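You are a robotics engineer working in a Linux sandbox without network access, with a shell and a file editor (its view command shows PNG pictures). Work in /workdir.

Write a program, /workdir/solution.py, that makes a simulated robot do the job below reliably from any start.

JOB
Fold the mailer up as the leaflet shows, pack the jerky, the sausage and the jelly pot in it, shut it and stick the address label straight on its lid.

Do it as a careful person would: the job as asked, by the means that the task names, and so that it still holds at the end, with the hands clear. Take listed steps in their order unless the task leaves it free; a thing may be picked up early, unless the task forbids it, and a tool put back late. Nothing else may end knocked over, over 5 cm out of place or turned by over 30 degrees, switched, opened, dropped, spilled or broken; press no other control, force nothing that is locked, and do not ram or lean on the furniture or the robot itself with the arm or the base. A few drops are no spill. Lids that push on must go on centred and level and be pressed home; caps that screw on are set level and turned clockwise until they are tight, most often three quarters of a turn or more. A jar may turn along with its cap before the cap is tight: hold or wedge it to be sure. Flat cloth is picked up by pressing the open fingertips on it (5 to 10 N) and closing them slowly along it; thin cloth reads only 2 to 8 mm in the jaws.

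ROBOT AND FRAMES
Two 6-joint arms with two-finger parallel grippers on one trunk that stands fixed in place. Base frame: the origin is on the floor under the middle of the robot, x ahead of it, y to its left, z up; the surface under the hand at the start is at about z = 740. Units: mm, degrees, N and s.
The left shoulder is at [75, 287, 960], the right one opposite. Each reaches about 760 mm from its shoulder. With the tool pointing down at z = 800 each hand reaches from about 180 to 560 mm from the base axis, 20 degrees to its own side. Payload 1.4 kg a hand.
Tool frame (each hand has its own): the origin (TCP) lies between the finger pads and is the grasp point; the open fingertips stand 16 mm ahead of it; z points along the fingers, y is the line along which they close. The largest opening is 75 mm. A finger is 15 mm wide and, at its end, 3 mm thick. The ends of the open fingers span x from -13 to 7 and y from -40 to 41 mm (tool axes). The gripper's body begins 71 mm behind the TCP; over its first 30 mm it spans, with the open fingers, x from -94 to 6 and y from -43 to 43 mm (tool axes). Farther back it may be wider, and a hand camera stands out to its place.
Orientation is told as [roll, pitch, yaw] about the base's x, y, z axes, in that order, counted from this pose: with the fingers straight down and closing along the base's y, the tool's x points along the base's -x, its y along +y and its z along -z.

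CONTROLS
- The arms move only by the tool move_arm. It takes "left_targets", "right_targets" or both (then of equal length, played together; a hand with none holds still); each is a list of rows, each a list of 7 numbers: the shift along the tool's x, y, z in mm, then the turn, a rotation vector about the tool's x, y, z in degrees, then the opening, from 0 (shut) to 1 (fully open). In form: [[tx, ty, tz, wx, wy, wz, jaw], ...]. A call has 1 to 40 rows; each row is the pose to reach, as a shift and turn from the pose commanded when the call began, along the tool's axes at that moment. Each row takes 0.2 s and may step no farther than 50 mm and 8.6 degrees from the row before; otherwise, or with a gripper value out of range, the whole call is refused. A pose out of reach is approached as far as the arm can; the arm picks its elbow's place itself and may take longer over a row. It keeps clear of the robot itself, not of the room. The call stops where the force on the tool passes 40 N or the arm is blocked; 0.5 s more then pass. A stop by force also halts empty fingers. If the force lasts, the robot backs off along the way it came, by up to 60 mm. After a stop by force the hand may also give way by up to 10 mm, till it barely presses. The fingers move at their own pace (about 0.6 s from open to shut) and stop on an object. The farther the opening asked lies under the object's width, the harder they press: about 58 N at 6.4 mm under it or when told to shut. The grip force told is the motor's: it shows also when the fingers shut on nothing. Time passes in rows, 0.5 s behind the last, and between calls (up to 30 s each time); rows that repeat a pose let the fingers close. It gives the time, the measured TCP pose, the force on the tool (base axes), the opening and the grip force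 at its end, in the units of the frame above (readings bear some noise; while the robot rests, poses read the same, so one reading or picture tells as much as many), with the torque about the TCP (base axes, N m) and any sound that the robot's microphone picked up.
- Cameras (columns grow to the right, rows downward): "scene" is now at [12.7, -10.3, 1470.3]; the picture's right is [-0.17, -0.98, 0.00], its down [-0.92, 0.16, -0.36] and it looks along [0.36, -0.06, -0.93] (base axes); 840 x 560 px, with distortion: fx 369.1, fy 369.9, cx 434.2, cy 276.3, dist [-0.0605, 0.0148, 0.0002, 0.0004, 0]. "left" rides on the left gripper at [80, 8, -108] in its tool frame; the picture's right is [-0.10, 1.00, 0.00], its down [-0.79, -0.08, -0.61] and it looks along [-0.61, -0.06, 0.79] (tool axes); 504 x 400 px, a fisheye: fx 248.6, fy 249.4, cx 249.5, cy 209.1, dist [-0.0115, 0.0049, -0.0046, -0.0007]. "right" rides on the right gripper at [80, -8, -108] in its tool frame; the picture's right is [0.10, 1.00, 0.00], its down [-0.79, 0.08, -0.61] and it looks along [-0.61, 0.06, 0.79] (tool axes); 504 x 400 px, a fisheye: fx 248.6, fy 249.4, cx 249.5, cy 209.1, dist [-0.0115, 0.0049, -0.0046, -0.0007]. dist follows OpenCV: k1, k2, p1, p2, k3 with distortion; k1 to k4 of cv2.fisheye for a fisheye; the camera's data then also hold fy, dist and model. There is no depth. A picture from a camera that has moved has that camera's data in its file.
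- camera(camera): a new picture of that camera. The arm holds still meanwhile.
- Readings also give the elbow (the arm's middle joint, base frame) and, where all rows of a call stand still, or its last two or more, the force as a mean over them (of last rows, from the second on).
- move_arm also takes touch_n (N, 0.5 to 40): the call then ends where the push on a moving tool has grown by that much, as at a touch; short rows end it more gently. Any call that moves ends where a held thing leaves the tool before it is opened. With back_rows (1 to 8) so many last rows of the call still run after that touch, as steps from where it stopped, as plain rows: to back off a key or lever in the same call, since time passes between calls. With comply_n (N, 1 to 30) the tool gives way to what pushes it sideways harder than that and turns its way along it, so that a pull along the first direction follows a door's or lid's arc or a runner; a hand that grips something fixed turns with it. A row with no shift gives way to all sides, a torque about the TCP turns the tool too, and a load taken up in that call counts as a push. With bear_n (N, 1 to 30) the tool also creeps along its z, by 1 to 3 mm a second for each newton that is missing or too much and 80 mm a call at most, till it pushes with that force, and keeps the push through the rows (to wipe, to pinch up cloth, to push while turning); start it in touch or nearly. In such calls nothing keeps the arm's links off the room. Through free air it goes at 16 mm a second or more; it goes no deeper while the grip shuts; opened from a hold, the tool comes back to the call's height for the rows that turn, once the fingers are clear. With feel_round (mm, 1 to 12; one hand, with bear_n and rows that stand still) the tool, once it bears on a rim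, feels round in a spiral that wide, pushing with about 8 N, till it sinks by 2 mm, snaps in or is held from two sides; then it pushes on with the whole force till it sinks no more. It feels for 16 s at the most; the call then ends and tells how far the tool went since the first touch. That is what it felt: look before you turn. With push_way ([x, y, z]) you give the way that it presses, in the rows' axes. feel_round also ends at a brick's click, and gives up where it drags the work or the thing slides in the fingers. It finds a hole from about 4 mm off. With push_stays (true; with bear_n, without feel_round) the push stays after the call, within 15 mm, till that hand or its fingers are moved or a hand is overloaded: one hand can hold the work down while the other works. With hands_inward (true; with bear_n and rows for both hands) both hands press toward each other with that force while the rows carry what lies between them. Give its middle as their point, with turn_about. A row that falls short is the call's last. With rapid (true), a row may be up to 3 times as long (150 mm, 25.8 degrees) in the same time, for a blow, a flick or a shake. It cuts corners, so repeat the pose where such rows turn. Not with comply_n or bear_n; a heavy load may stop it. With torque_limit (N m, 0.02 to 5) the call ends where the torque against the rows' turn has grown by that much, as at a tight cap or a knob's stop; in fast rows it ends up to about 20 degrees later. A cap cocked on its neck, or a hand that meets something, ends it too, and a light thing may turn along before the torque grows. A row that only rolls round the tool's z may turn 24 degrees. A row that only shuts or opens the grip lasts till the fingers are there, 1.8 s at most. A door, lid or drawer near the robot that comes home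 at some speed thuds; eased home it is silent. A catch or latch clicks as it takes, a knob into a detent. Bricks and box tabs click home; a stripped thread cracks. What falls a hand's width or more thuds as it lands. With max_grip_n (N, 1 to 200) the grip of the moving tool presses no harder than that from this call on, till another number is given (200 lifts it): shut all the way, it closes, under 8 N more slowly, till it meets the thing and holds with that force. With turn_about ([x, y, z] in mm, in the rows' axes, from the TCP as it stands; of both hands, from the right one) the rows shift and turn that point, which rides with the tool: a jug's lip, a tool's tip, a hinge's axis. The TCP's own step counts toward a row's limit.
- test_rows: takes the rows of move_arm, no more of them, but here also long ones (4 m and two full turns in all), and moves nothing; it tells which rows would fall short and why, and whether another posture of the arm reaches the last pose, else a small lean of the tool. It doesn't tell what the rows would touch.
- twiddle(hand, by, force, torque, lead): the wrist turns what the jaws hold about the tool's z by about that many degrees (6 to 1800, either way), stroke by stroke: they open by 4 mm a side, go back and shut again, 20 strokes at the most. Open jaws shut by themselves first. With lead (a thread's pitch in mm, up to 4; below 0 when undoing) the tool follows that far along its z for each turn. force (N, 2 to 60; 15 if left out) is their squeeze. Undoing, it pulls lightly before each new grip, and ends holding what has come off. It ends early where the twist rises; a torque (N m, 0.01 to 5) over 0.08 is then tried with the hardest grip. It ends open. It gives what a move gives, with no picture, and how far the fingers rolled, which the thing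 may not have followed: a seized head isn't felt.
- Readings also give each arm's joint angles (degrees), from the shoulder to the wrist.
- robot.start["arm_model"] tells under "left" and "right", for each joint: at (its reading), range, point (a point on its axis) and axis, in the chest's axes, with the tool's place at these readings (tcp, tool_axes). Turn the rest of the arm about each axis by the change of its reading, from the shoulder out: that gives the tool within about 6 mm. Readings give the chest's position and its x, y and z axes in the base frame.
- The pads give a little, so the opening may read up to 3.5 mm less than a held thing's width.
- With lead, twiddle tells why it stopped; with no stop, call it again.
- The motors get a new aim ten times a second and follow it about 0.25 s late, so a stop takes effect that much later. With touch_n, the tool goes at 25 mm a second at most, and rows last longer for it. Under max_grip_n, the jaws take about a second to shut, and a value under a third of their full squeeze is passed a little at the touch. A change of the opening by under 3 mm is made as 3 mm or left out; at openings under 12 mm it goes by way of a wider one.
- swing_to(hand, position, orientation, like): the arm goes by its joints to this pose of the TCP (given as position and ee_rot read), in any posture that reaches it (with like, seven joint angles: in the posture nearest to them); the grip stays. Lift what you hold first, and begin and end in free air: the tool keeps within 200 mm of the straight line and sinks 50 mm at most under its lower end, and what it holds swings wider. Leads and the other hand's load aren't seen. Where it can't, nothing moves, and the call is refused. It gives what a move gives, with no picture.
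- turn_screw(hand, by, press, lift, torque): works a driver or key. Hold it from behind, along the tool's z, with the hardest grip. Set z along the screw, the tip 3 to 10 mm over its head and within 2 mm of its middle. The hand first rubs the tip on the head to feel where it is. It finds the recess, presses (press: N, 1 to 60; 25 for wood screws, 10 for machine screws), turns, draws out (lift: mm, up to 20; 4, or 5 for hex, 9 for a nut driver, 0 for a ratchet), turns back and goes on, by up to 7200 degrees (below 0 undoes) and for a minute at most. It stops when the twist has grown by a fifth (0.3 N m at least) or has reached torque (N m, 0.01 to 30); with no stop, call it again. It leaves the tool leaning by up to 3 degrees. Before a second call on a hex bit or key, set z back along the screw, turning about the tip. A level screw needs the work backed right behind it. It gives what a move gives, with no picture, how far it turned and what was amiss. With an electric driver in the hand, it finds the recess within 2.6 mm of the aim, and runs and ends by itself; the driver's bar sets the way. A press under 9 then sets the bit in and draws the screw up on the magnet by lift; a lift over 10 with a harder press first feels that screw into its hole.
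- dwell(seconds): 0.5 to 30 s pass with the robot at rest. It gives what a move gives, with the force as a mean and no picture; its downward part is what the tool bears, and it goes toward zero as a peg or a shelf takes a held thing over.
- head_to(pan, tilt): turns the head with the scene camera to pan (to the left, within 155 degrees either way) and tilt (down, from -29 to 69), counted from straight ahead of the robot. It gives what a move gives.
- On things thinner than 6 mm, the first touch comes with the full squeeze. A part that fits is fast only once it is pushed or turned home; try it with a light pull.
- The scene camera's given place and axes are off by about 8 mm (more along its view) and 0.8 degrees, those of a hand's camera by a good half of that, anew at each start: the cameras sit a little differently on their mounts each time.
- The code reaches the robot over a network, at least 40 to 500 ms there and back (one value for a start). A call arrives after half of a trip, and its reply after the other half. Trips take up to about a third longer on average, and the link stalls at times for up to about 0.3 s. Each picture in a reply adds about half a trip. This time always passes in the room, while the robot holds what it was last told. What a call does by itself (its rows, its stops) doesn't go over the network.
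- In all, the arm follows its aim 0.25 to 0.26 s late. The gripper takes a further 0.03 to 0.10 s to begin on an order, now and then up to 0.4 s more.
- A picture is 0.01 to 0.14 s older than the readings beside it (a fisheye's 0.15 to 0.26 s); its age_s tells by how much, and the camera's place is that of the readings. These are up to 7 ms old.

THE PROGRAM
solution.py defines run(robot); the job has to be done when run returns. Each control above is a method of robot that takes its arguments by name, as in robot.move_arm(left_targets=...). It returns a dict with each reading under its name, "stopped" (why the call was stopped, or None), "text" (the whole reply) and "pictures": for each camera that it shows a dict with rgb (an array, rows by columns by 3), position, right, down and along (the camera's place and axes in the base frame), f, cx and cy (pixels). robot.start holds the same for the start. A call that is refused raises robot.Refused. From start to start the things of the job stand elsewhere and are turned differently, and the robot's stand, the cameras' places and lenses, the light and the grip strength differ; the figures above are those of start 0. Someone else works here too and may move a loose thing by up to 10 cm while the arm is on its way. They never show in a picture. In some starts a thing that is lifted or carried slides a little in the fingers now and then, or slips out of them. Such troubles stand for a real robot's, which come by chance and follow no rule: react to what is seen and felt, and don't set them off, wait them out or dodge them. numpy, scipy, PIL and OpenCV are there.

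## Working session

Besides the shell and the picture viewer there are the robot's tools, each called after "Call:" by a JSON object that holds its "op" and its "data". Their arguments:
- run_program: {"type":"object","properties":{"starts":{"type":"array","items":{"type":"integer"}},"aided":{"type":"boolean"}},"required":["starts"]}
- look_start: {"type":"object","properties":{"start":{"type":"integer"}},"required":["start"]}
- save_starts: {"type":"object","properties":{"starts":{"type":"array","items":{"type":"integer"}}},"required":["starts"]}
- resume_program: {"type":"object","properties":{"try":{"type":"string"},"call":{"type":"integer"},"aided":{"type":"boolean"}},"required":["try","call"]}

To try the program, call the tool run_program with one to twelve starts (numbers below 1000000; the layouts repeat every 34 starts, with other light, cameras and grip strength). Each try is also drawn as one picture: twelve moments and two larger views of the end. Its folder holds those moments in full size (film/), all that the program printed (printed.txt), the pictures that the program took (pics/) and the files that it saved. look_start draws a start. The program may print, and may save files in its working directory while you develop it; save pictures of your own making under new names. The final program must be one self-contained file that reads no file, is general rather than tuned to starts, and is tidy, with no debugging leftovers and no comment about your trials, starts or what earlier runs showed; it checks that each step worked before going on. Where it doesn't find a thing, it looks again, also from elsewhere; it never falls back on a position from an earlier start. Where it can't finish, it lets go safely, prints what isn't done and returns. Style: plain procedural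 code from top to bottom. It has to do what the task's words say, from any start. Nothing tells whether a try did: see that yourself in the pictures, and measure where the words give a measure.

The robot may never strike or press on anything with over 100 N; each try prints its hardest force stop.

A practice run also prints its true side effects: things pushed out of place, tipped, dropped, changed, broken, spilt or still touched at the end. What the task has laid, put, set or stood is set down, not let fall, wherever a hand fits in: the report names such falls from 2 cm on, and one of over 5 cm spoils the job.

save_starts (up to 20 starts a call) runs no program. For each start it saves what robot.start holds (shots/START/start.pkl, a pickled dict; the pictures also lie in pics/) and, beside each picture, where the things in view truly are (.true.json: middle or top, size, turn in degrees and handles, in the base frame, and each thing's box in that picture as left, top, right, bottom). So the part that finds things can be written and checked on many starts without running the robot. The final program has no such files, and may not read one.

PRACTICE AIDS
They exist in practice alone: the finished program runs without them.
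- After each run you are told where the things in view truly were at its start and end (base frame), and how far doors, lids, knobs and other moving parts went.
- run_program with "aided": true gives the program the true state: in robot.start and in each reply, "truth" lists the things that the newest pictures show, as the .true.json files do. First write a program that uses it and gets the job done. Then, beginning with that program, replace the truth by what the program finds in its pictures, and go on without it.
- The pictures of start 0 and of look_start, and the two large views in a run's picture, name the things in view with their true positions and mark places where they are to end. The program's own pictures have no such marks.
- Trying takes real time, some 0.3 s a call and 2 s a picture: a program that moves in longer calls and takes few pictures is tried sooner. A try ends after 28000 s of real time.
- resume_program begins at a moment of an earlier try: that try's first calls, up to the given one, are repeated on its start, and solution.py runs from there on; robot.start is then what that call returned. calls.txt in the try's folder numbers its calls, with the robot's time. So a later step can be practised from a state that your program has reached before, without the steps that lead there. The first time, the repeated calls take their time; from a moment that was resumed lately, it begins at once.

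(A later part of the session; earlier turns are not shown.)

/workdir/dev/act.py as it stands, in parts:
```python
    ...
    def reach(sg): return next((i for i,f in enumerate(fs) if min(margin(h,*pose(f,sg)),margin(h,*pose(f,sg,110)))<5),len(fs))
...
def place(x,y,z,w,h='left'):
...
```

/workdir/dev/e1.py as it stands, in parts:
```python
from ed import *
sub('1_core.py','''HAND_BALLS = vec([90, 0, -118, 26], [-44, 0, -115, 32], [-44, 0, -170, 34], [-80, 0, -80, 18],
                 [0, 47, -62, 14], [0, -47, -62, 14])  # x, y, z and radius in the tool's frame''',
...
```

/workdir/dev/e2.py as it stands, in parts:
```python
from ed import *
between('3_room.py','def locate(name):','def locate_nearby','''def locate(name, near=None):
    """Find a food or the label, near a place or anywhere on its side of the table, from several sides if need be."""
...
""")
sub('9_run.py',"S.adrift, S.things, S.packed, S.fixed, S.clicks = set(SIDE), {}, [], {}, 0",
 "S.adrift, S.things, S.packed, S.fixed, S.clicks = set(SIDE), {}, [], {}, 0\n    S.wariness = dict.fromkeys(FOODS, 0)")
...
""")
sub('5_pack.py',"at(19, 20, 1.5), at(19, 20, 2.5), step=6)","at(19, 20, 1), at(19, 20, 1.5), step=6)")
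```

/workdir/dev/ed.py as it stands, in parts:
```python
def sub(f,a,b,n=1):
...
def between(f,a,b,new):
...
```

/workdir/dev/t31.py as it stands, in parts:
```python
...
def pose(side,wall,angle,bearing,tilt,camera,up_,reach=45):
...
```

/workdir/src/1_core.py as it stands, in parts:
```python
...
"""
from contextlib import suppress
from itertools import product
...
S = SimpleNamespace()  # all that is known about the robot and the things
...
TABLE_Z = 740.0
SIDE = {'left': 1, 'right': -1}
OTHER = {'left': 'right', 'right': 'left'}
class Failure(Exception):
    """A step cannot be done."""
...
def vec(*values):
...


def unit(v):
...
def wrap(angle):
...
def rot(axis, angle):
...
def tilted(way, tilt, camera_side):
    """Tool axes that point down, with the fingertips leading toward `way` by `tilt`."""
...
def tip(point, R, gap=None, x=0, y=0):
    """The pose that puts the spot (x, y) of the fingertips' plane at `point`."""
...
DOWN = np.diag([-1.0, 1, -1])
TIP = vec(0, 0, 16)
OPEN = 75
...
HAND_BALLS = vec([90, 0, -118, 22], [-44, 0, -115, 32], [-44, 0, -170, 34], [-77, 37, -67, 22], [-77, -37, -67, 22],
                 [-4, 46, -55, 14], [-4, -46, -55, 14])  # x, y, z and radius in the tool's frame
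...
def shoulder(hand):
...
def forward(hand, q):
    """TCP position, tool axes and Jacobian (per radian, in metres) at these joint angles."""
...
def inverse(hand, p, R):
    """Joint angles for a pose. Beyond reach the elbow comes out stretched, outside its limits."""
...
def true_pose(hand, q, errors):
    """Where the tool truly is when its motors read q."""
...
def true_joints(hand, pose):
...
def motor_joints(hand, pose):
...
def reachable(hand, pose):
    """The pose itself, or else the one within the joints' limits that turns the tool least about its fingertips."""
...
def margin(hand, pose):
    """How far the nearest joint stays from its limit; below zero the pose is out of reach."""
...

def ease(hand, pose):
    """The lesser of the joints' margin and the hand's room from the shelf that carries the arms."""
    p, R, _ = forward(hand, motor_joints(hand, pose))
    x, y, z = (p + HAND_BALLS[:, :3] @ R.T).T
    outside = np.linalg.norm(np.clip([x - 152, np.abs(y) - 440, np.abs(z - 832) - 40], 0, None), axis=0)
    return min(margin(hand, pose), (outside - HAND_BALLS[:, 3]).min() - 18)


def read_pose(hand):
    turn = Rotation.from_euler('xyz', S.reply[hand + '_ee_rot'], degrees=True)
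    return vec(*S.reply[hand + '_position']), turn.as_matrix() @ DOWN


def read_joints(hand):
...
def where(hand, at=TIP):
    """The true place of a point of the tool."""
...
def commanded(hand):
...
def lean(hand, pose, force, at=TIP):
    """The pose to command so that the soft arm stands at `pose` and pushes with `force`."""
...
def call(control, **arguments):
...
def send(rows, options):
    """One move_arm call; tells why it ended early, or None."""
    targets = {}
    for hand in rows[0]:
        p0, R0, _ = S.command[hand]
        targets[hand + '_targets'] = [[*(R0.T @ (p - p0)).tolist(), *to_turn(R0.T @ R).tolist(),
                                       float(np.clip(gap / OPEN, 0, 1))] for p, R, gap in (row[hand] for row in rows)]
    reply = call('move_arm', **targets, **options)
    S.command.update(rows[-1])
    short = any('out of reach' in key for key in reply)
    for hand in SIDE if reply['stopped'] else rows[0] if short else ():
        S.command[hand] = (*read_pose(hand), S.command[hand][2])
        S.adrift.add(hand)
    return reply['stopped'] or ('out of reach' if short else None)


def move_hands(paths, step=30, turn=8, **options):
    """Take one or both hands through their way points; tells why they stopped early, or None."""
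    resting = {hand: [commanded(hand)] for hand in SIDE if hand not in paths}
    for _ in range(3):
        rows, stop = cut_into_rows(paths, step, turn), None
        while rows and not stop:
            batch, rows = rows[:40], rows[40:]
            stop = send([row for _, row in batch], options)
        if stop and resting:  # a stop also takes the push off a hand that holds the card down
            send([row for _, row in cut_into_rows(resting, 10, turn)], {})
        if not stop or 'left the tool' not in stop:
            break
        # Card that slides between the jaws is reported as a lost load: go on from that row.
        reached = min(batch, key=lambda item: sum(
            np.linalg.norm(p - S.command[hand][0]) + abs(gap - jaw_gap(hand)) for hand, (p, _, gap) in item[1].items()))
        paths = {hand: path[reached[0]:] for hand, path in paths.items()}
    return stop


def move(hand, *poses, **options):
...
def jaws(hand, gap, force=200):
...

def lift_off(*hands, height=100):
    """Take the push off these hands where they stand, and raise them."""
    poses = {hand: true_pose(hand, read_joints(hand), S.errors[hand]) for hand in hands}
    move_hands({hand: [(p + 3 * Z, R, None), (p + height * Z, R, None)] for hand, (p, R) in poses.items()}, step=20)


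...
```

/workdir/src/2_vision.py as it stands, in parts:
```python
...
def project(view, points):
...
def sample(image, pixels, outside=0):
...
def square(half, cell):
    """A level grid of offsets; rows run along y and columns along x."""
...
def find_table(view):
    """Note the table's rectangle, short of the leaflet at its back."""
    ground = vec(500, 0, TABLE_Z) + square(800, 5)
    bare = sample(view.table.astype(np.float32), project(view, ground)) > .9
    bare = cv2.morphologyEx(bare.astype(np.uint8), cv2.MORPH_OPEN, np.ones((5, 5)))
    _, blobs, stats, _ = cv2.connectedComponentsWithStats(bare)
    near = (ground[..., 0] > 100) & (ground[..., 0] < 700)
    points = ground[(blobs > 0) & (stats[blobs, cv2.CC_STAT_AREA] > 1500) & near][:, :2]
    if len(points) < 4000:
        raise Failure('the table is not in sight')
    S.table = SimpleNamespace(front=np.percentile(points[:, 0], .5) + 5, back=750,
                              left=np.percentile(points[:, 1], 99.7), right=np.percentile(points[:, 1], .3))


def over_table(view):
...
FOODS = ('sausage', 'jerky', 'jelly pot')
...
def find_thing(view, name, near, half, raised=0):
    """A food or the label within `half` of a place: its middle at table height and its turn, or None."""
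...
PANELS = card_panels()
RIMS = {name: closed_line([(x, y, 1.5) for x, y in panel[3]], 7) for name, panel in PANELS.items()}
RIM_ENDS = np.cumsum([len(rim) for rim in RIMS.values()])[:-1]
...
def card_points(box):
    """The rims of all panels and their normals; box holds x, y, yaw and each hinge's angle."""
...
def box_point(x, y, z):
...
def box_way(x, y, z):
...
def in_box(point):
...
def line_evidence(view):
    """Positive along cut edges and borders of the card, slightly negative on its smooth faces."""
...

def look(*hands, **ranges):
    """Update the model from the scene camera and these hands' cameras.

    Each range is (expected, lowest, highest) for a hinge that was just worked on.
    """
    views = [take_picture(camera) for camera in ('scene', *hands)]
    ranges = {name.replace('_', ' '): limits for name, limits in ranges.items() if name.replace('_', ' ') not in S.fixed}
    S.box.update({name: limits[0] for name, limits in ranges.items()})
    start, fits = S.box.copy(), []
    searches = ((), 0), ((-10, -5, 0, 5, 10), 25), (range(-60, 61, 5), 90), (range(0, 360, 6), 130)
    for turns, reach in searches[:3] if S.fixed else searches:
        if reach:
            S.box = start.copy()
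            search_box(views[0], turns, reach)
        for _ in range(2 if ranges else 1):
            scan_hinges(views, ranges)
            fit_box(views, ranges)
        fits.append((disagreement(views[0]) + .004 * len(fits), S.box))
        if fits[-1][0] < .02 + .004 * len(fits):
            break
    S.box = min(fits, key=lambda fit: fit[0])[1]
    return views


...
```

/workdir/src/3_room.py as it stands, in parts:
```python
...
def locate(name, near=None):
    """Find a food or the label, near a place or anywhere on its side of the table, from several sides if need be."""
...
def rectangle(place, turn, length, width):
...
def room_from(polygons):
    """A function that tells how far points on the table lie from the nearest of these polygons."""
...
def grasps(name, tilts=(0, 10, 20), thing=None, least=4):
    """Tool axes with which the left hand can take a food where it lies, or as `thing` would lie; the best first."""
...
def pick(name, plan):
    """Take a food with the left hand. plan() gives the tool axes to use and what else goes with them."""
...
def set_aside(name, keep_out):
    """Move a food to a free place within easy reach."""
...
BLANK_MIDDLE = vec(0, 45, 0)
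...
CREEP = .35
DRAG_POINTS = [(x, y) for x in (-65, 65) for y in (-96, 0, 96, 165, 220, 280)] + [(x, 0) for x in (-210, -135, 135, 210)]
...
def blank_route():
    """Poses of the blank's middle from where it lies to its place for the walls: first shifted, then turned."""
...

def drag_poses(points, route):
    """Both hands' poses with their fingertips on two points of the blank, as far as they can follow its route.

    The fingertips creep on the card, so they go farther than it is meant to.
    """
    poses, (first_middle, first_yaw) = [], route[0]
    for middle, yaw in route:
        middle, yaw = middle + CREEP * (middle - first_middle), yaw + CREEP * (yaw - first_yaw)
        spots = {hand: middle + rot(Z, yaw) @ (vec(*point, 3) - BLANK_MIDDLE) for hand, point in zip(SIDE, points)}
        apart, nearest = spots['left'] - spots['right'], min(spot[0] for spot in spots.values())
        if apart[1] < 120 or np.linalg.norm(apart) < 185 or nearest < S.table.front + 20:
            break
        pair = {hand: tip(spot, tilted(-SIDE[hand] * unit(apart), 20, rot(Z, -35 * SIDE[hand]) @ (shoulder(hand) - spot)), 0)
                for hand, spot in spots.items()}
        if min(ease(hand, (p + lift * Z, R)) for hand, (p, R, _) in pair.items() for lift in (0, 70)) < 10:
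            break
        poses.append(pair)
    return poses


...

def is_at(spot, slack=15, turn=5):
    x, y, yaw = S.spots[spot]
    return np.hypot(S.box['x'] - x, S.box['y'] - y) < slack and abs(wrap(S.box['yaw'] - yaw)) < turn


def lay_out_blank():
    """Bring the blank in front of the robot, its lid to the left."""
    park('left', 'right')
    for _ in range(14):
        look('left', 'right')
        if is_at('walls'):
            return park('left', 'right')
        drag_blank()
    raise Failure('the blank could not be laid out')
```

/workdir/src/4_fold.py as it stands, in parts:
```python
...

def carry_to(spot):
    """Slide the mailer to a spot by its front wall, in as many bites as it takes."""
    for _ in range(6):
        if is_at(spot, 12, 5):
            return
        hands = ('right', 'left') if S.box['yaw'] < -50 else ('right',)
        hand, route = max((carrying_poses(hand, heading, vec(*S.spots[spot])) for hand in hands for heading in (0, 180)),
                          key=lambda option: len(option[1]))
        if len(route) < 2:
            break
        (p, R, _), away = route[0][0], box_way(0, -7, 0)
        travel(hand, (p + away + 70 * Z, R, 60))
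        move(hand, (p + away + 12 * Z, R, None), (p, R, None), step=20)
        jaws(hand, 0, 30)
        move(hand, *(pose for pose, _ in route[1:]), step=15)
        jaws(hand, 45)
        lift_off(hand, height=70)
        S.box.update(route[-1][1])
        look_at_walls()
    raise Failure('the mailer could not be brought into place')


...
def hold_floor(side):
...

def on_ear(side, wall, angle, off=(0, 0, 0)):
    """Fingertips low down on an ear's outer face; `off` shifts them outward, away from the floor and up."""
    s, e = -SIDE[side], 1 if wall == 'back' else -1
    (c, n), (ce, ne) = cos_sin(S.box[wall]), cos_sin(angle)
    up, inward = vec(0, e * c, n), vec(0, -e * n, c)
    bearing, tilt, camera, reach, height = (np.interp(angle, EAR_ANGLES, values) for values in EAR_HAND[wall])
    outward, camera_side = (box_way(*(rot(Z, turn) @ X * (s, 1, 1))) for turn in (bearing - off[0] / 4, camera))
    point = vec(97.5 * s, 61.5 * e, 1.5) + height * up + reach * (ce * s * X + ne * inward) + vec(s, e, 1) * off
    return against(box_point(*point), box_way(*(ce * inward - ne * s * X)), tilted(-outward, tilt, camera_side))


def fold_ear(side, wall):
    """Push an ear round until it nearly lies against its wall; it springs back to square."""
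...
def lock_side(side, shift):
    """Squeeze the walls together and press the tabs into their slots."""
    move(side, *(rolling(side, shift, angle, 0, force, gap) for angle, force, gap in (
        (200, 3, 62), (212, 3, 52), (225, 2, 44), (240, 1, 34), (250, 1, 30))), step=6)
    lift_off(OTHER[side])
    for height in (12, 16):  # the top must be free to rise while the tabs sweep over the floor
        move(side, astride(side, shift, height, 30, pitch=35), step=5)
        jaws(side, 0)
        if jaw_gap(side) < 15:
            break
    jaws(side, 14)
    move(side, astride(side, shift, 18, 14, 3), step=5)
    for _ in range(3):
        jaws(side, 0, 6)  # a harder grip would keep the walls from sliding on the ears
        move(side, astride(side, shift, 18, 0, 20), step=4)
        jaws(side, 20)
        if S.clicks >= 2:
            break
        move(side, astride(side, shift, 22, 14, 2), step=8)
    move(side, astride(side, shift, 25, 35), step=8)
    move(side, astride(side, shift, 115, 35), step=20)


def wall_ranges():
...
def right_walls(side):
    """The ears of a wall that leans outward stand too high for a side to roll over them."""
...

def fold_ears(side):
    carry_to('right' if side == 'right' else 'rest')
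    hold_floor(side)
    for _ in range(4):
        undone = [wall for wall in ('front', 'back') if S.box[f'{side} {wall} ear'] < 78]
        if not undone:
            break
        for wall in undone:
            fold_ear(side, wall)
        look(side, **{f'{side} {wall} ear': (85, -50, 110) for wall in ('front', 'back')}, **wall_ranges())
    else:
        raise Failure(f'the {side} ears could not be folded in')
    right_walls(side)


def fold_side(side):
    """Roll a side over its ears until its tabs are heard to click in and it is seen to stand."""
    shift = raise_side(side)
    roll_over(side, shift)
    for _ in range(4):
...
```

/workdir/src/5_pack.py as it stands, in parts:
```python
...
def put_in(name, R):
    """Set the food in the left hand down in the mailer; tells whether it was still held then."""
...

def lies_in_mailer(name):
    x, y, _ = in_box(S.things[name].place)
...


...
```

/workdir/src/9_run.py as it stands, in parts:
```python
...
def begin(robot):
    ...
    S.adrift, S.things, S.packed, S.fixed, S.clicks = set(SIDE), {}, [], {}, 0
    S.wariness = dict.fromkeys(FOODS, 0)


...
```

View /workdir/dev/a.png

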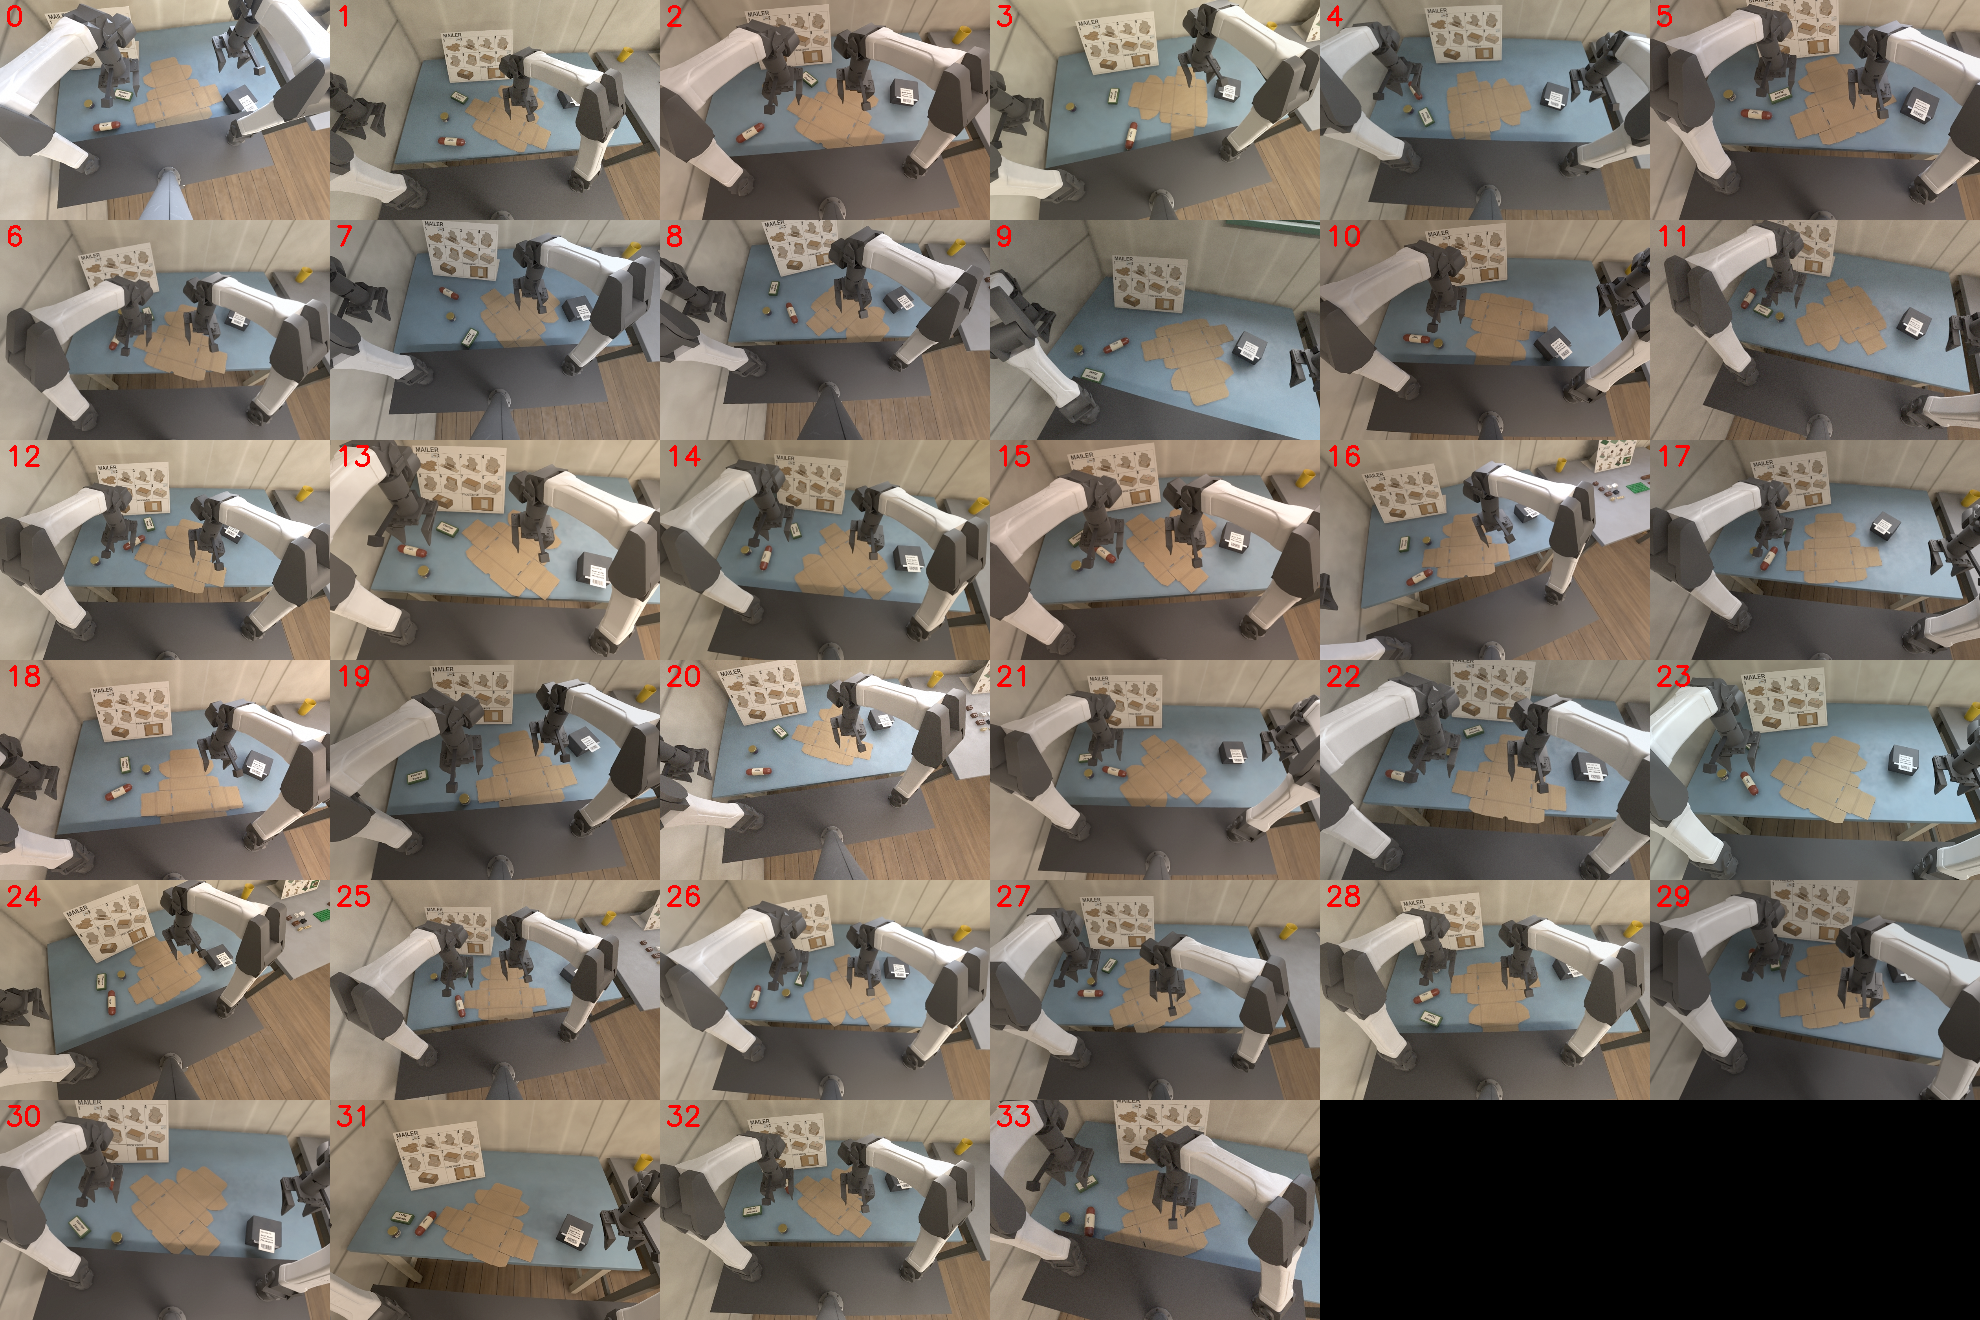

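```bash
cd /workdir/dev
cat > e3.py <<'E'
from ed import *
sub('1_core.py','from contextlib import suppress','import re\nfrom contextlib import suppress')
between('1_core.py','def ease(hand, pose):','def read_pose','''def room_from_walls(p, R):
    """The hand's room from the leaflet ahead and from the wall on the left."""
    return S.walls - ((p + HAND_BALLS[:, :3] @ R.T)[:, :2] + HAND_BALLS[:, 3:]).max(0)


def ease(hand, pose):
    """The least of the joints' margin and the hand's room from the walls and from the shelf that carries the arms."""
    p, R, _ = forward(hand, motor_joints(hand, pose))
    x, y, z = (p + HAND_BALLS[:, :3] @ R.T).T
    outside = np.linalg.norm(np.clip([x - 152, np.abs(y) - 440, np.abs(z - 832) - 40], 0, None), axis=0)
    return min(margin(hand, pose), (outside - HAND_BALLS[:, 3]).min() - 18, *room_from_walls(*pose[:2]))


''')
between('1_core.py',"    S.command.update(rows[-1])","def move_hands",'''    short = re.search(r'out of reach.*?row (\\d+):', reply['text'])  # such a row is the call's last
    S.command.update(rows[int(short[1]) - 1 if short else -1])
    if reply['stopped']:
        S.command = {hand: (*read_pose(hand), S.command[hand][2]) for hand in SIDE}
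    S.adrift.update(SIDE if reply['stopped'] else rows[0] if short else ())
    return reply['stopped'] or ('out of reach' if short else None)


''')
between('1_core.py','def lift_off(*hands',None,'''def realign(hand):
    """After a stop the commanded pose is known only roughly: in free air, name it outright."""
    if hand in S.adrift:
        p, R, _ = S.command[hand]
        with suppress(Failure):
            call('swing_to', hand=hand, position=p.tolist(),
                 orientation=Rotation.from_matrix(R @ DOWN).as_euler('xyz', degrees=True).tolist(),
                 like=np.insert(inverse(hand, p, R), 2, 0).tolist())
            S.adrift.discard(hand)


def lift_off(*hands, height=100):
    """Take the push off these hands where they stand, and raise them."""
    poses = {hand: true_pose(hand, read_joints(hand), S.errors[hand]) for hand in hands}
    if not move_hands({hand: [(p + 3 * Z, R, None), (p + height * Z, R, None)] for hand, (p, R) in poses.items()}, step=20):
        for hand in hands:
            realign(hand)


def travel(hand, goal, height=0):
    """A long move, by the joints, with the fingertips no lower than at either end or than `height`."""
    def off_the_walls(p, R):
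        return p + np.append(room_from_walls(p, R).clip(None, 0), 0)

    goal = reachable(hand, (off_the_walls(*goal[:2]), *goal[1:]))
    for _ in range(2):
        start, path = commanded(hand), []
        lowest = max(TABLE_Z + height, min((p + R @ TIP)[2] for p, R, _ in (start, goal)))
        q0, q1 = true_joints(hand, start), true_joints(hand, goal)
        for q in np.linspace(q0, q1, int(np.abs(q1 - q0).max() / 6) + 2):
            p, R, _ = forward(hand, q)
            p = off_the_walls(p + S.errors[hand][6:9], R)
            path.append((p + Z * max(0, lowest - (p + R @ TIP)[2]), R, None))
        stop = move(hand, *path, goal, step=45)
        if not stop or np.linalg.norm(where(hand) - goal[0] - goal[1] @ TIP) < 25:
            return realign(hand)
        lift_off(hand, height=50)
    raise Failure(f'the {hand} hand could not get there: {stop}')


def park(*hands):
    """Put the open hands aside, the higher one first, where their cameras see the middle of the table."""
    for hand in sorted(hands, key=lambda hand: -where(hand)[2]):
        if where(hand)[2] < TABLE_Z + 40:
            lift_off(hand)
        outward = unit(vec(-.2, SIDE[hand], 0))
        travel(hand, tip(vec(350, 350 * SIDE[hand], 965), tilted(-outward, 30, outward), OPEN))


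''')
sub('2_vision.py',"""right=np.percentile(points[:, 1], .3))
""","""right=np.percentile(points[:, 1], .3))
    S.walls = vec(S.table.back, S.table.left + 40)
""")
sub('9_run.py',"    S.wariness = dict.fromkeys(FOODS, 0)","    S.walls, S.wariness = np.full(2, np.inf), dict.fromkeys(FOODS, 0)")
# ears
sub('2_vision.py','''def look(*hands, **ranges):''','''def ear_angle(view, name):
    """The angle at which an ear's cut edge lies best on the lines of the picture."""
    index, angles = list(PANELS).index(name), np.arange(30, 111, 2)
    edge = (np.abs(RIMS[name][:, :2]) > (104, 66)).all(1)
    rims = np.array([np.split(card_points({**S.box, name: angle})[0], RIM_ENDS)[index][edge] for angle in angles])
    return angles[np.argmax(sample(line_evidence(view), project(view, rims)).mean(1) - .001 * np.abs(angles - 88))]


def look(*hands, **ranges):''')
between('4_fold.py','def fold_ears(side):','def fold_side','''def fold_ears(side):
    carry_to('right' if side == 'right' else 'rest')
    hold_floor(side)
    ears = {wall: f'{side} {wall} ear' for wall in ('front', 'back')}
    for enough in (78, 78, 72, 50):
        undone = [wall for wall, ear in ears.items() if S.box[ear] < enough]
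        if not undone:
            return right_walls(side)
        for wall in undone:
            fold_ear(side, wall)
        view = look(side, **dict.fromkeys(ears.values(), (85, -50, 110)), **wall_ranges())[0]
        for ear in ears.values():
            if S.box[ear] > 25:  # an ear that is seen edge-on is easily taken for its shadow
                S.box[ear] = max(S.box[ear], ear_angle(view, ear))
    raise Failure(f'the {side} ears could not be folded in')


''')
sub('4_fold.py','''def on_ear(side, wall, angle''','''def release_floor(side):
    """The holding hand leans outward as it rises, for the other one is near by now."""
    hand, outward = OTHER[side], box_way(SIDE[side], 0, 0)
    R = rot(np.cross(Z, outward), 14) @ true_pose(hand, read_joints(hand), S.errors[hand])[1]
    move(hand, tip(where(hand) + 15 * outward + 110 * Z, R), step=20)


def on_ear(side, wall, angle''')
sub('4_fold.py',"    lift_off(OTHER[side])\n","    release_floor(side)\n")
sub('4_fold.py','def carry_to(spot):','def carry_to(spot, slack=12):')
sub('4_fold.py','if is_at(spot, 12, 5):','if is_at(spot, slack):')
sub('3_room.py','def is_at(spot, slack=15, turn=5):','def is_at(spot, slack):')
sub('3_room.py',"abs(wrap(S.box['yaw'] - yaw)) < turn","abs(wrap(S.box['yaw'] - yaw)) < 5")
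sub('3_room.py',"if is_at('walls'):","if is_at('walls', 15):")
# dragging
between('3_room.py','def drag_poses(','def is_at','''def drag_poses(points, route, card):
    """Both hands' poses with their fingertips on two points of the blank, as far as they can follow its route.

    The fingertips creep on the card, so they go farther than it is meant to; they must not leave it.
    """
    poses, last, (first_middle, first_yaw) = [], None, route[0]
    for middle, yaw in route:
        spots = middle + CREEP * (middle - first_middle) + \\
            (np.c_[points, (3, 3)] - BLANK_MIDDLE) @ rot(Z, yaw + CREEP * (yaw - first_yaw)).T
        crept, apart = first_middle + (spots - middle) @ rot(Z, yaw - first_yaw), spots[0] - spots[1]
        if apart[1] < 120 or np.linalg.norm(apart) < 185 or spots[:, 0].min() < S.table.front + 20 or \\
                card(crept[:, None, None] + square(15, 15)).max() > 4:
            break
        pair = {}
        for hand, spot, way in zip(SIDE, spots, unit(spots - last + 1e-6) if poses else np.zeros((2, 3))):
            p, R, _ = tip(spot, tilted(-SIDE[hand] * unit(apart), 20, rot(Z, -35 * SIDE[hand]) @ (shoulder(hand) - spot)))
            if min(ease(hand, (p + lift * Z, R)) for lift in (0, 70)) < 10:
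                return poses
            pair[hand] = SimpleNamespace(p=p, R=R, pressed=lean(hand, (p, R, 0), 5 * way - 10 * Z))
            if ease(hand, pair[hand].pressed) < 0:
                return poses
        poses, last = poses + [pair], spots
    return poses


def drag_blank():
    """Press both hands on the blank and take it as far along its route as they can."""
    route, card = blank_route(), room_from(np.split(card_points(S.box)[0], RIM_ENDS))
    pairs = sorted(product(DRAG_POINTS, repeat=2), key=lambda pair: -np.hypot(*np.subtract(*pair)))
    poses = max((drag_poses(pair, route, card) for pair in pairs), key=len)
    if len(poses) < 2:
        raise Failure('the blank lies out of reach')
    move_hands({hand: [(first.p + 70 * Z, first.R, 0)] for hand, first in poses[0].items()}, step=40)
    move_hands({hand: [(poses[0][hand].p + 10 * Z, None, 0), poses[0][hand].pressed] for hand in SIDE}, step=15)
    move_hands({hand: [pair[hand].pressed for pair in poses[1:]] for hand in SIDE}, step=15)
    lift_off('left', 'right', height=70)
    middle, yaw = route[len(poses) - 1]
    S.box['x'], S.box['y'], _ = middle - rot(Z, yaw) @ BLANK_MIDDLE
    S.box['yaw'] = wrap(yaw)


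''')
# packing
between('5_pack.py','def lies_in_mailer',None,'''def lies_in_mailer(name, held):
    """A food that was held until it was set down may be hidden by the walls; any other one has to be seen."""
    found = find_thing(look('left')[0], name, (450, 150), 450)
    if found and found.score > .5 and found.place[0] < S.table.back:
        S.things[name] = found
    elif held:
        return True
    else:
        locate(name)
    x, y, _ = in_box(S.things[name].place)
    return abs(x) < 92 and abs(y) < 60


def pack(name):
    if not S.packed:
        carry_to('rest', 25)
    for _ in range(6):
        choice = pick(name, lambda: grasps(name)[:1])
        if not choice:
            set_aside(name, room_from([rectangle(box_point(0, 0, 0), S.box['yaw'], 440, 500)]))
            continue
        held = put_in(name, choice[0])
        jaws('left', OPEN)
        park('left')
        if lies_in_mailer(name, held):
            return S.packed.append(name)
    raise Failure(f'the {name} could not be packed')


''')
E
python e3.py; python build.py; cat clr.py | head -30; grep -h "out of reach" ../runs/10*/printed.txt | head -3; ls ../runs/109_start3 | grep -v look; ls t3*.py t2*.py; grep -ln "drag_poses" t*.py
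```

```text
import sys; sys.path.insert(0,'/workdir/dev')
from main import *
import main
from scipy.spatial import cKDTree
np.set_printoptions(precision=1,suppress=True,linewidth=200)
S.errors={'scene':np.zeros(6),'left':np.zeros(15),'right':np.zeros(15)}
def fill(outline,c=3):
    o=np.array(outline,np.float32); g=np.mgrid[o[:,0].min():o[:,0].max()+.1:c,o[:,1].min():o[:,1].max()+.1:c].reshape(2,-1).T
    g=g[[cv2.pointPolygonTest(o,tuple(map(float,p)),False)>=0 for p in g]]
    return np.vstack([np.c_[g,np.full(len(g),1.5)],closed_line([(x,y,1.5) for x,y in outline],c)])
FACE={n:fill(p[3]) for n,p in PANELS.items()}
def frames(box):
    F={'floor':(rot(Z,box['yaw']),vec(box['x'],box['y'],TABLE_Z))}
    for name in HINGES:
        parent,hinge,(dx,dy),_=PANELS[name]; (R,p),fold,hinge=F[parent],rot((dy,-dx,0),box[name]),vec(*hinge,1.5)
        F[name]=R@fold,p+R@(hinge-fold@hinge)
    return F
class Card:
    def __init__(s,box,skip=()):
        F=frames(box); N=[n for n in F if n not in skip]; s.P=np.vstack([FACE[n]@F[n][0].T+F[n][1] for n in N]); s.n=np.concatenate([[n]*len(FACE[n]) for n in N]); s.t=cKDTree(s.P)
    def clear(s,pose,dmin=14):
        H=hand_points(pose[2] or 0); H=H[16-H[:,2]>=dmin]; W=pose[0]+H@pose[1].T; d,i=s.t.query(W,distance_upper_bound=40); d=np.minimum(d-1.5,38); dt=W[:,2]-TABLE_Z
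        k=np.argmin(np.minimum(d,dt)); return min(d[k],dt[k]),('table' if dt[k]<d[k] else s.n[min(i[k],len(s.n)-1)]),H[k].round()
_c={}
def hand_points(gap):
    gap=round(gap/4)*4
    if gap in _c: return _c[gap]
    P=[]
    for d in np.r_[0:40:4,40:88:6]:
        x0=np.interp(d,[0,20,40,60,76,87],[-6,-21,-38,-55,-94,-94]); x1=7+3*min(d/60,1); t=np.interp(d,[0,30,87],[3,8,30])
15@711 16@760 FAILURE the right hand could not get there: out of reach real 251s
0@0 1@51 2@95 3@142 4@206 5@267 6@293 7@355 8@412 9@455 10@508 11@529 12@547 13@565 14@586 15@602 16@651 FAILURE the right hand could not get there: out of reach real 1871s
0@0 1@51 2@109 3@156 4@218 5@281 6@307 7@369 8@434 9@523 10@624 11@646 12@664 13@682 FAILURE the left hand could not get there: out of reach real 1730s
calls.txt
film
film.png
log.txt
pics
printed.txt
solution.py
t2.py
t20.py
t21.py
t22.py
t23.py
t24.py
t25.py
t3.py
t30.py
t31.py
t32.py
t33.py
t34.py
t35.py
t36.py
t37.py
t38.py
t39.py
t39b.py
t14.py
```

```bash
cd /workdir; ls; wc -l src/*.py
```

```text
dev
pics
runs
shots
solution.py
src
start0
  379 src/1_core.py
  531 src/2_vision.py
  320 src/3_room.py
  404 src/4_fold.py
   70 src/5_pack.py
  199 src/6_close.py
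  192 src/7_label.py
   52 src/9_run.py
 2147 total
```

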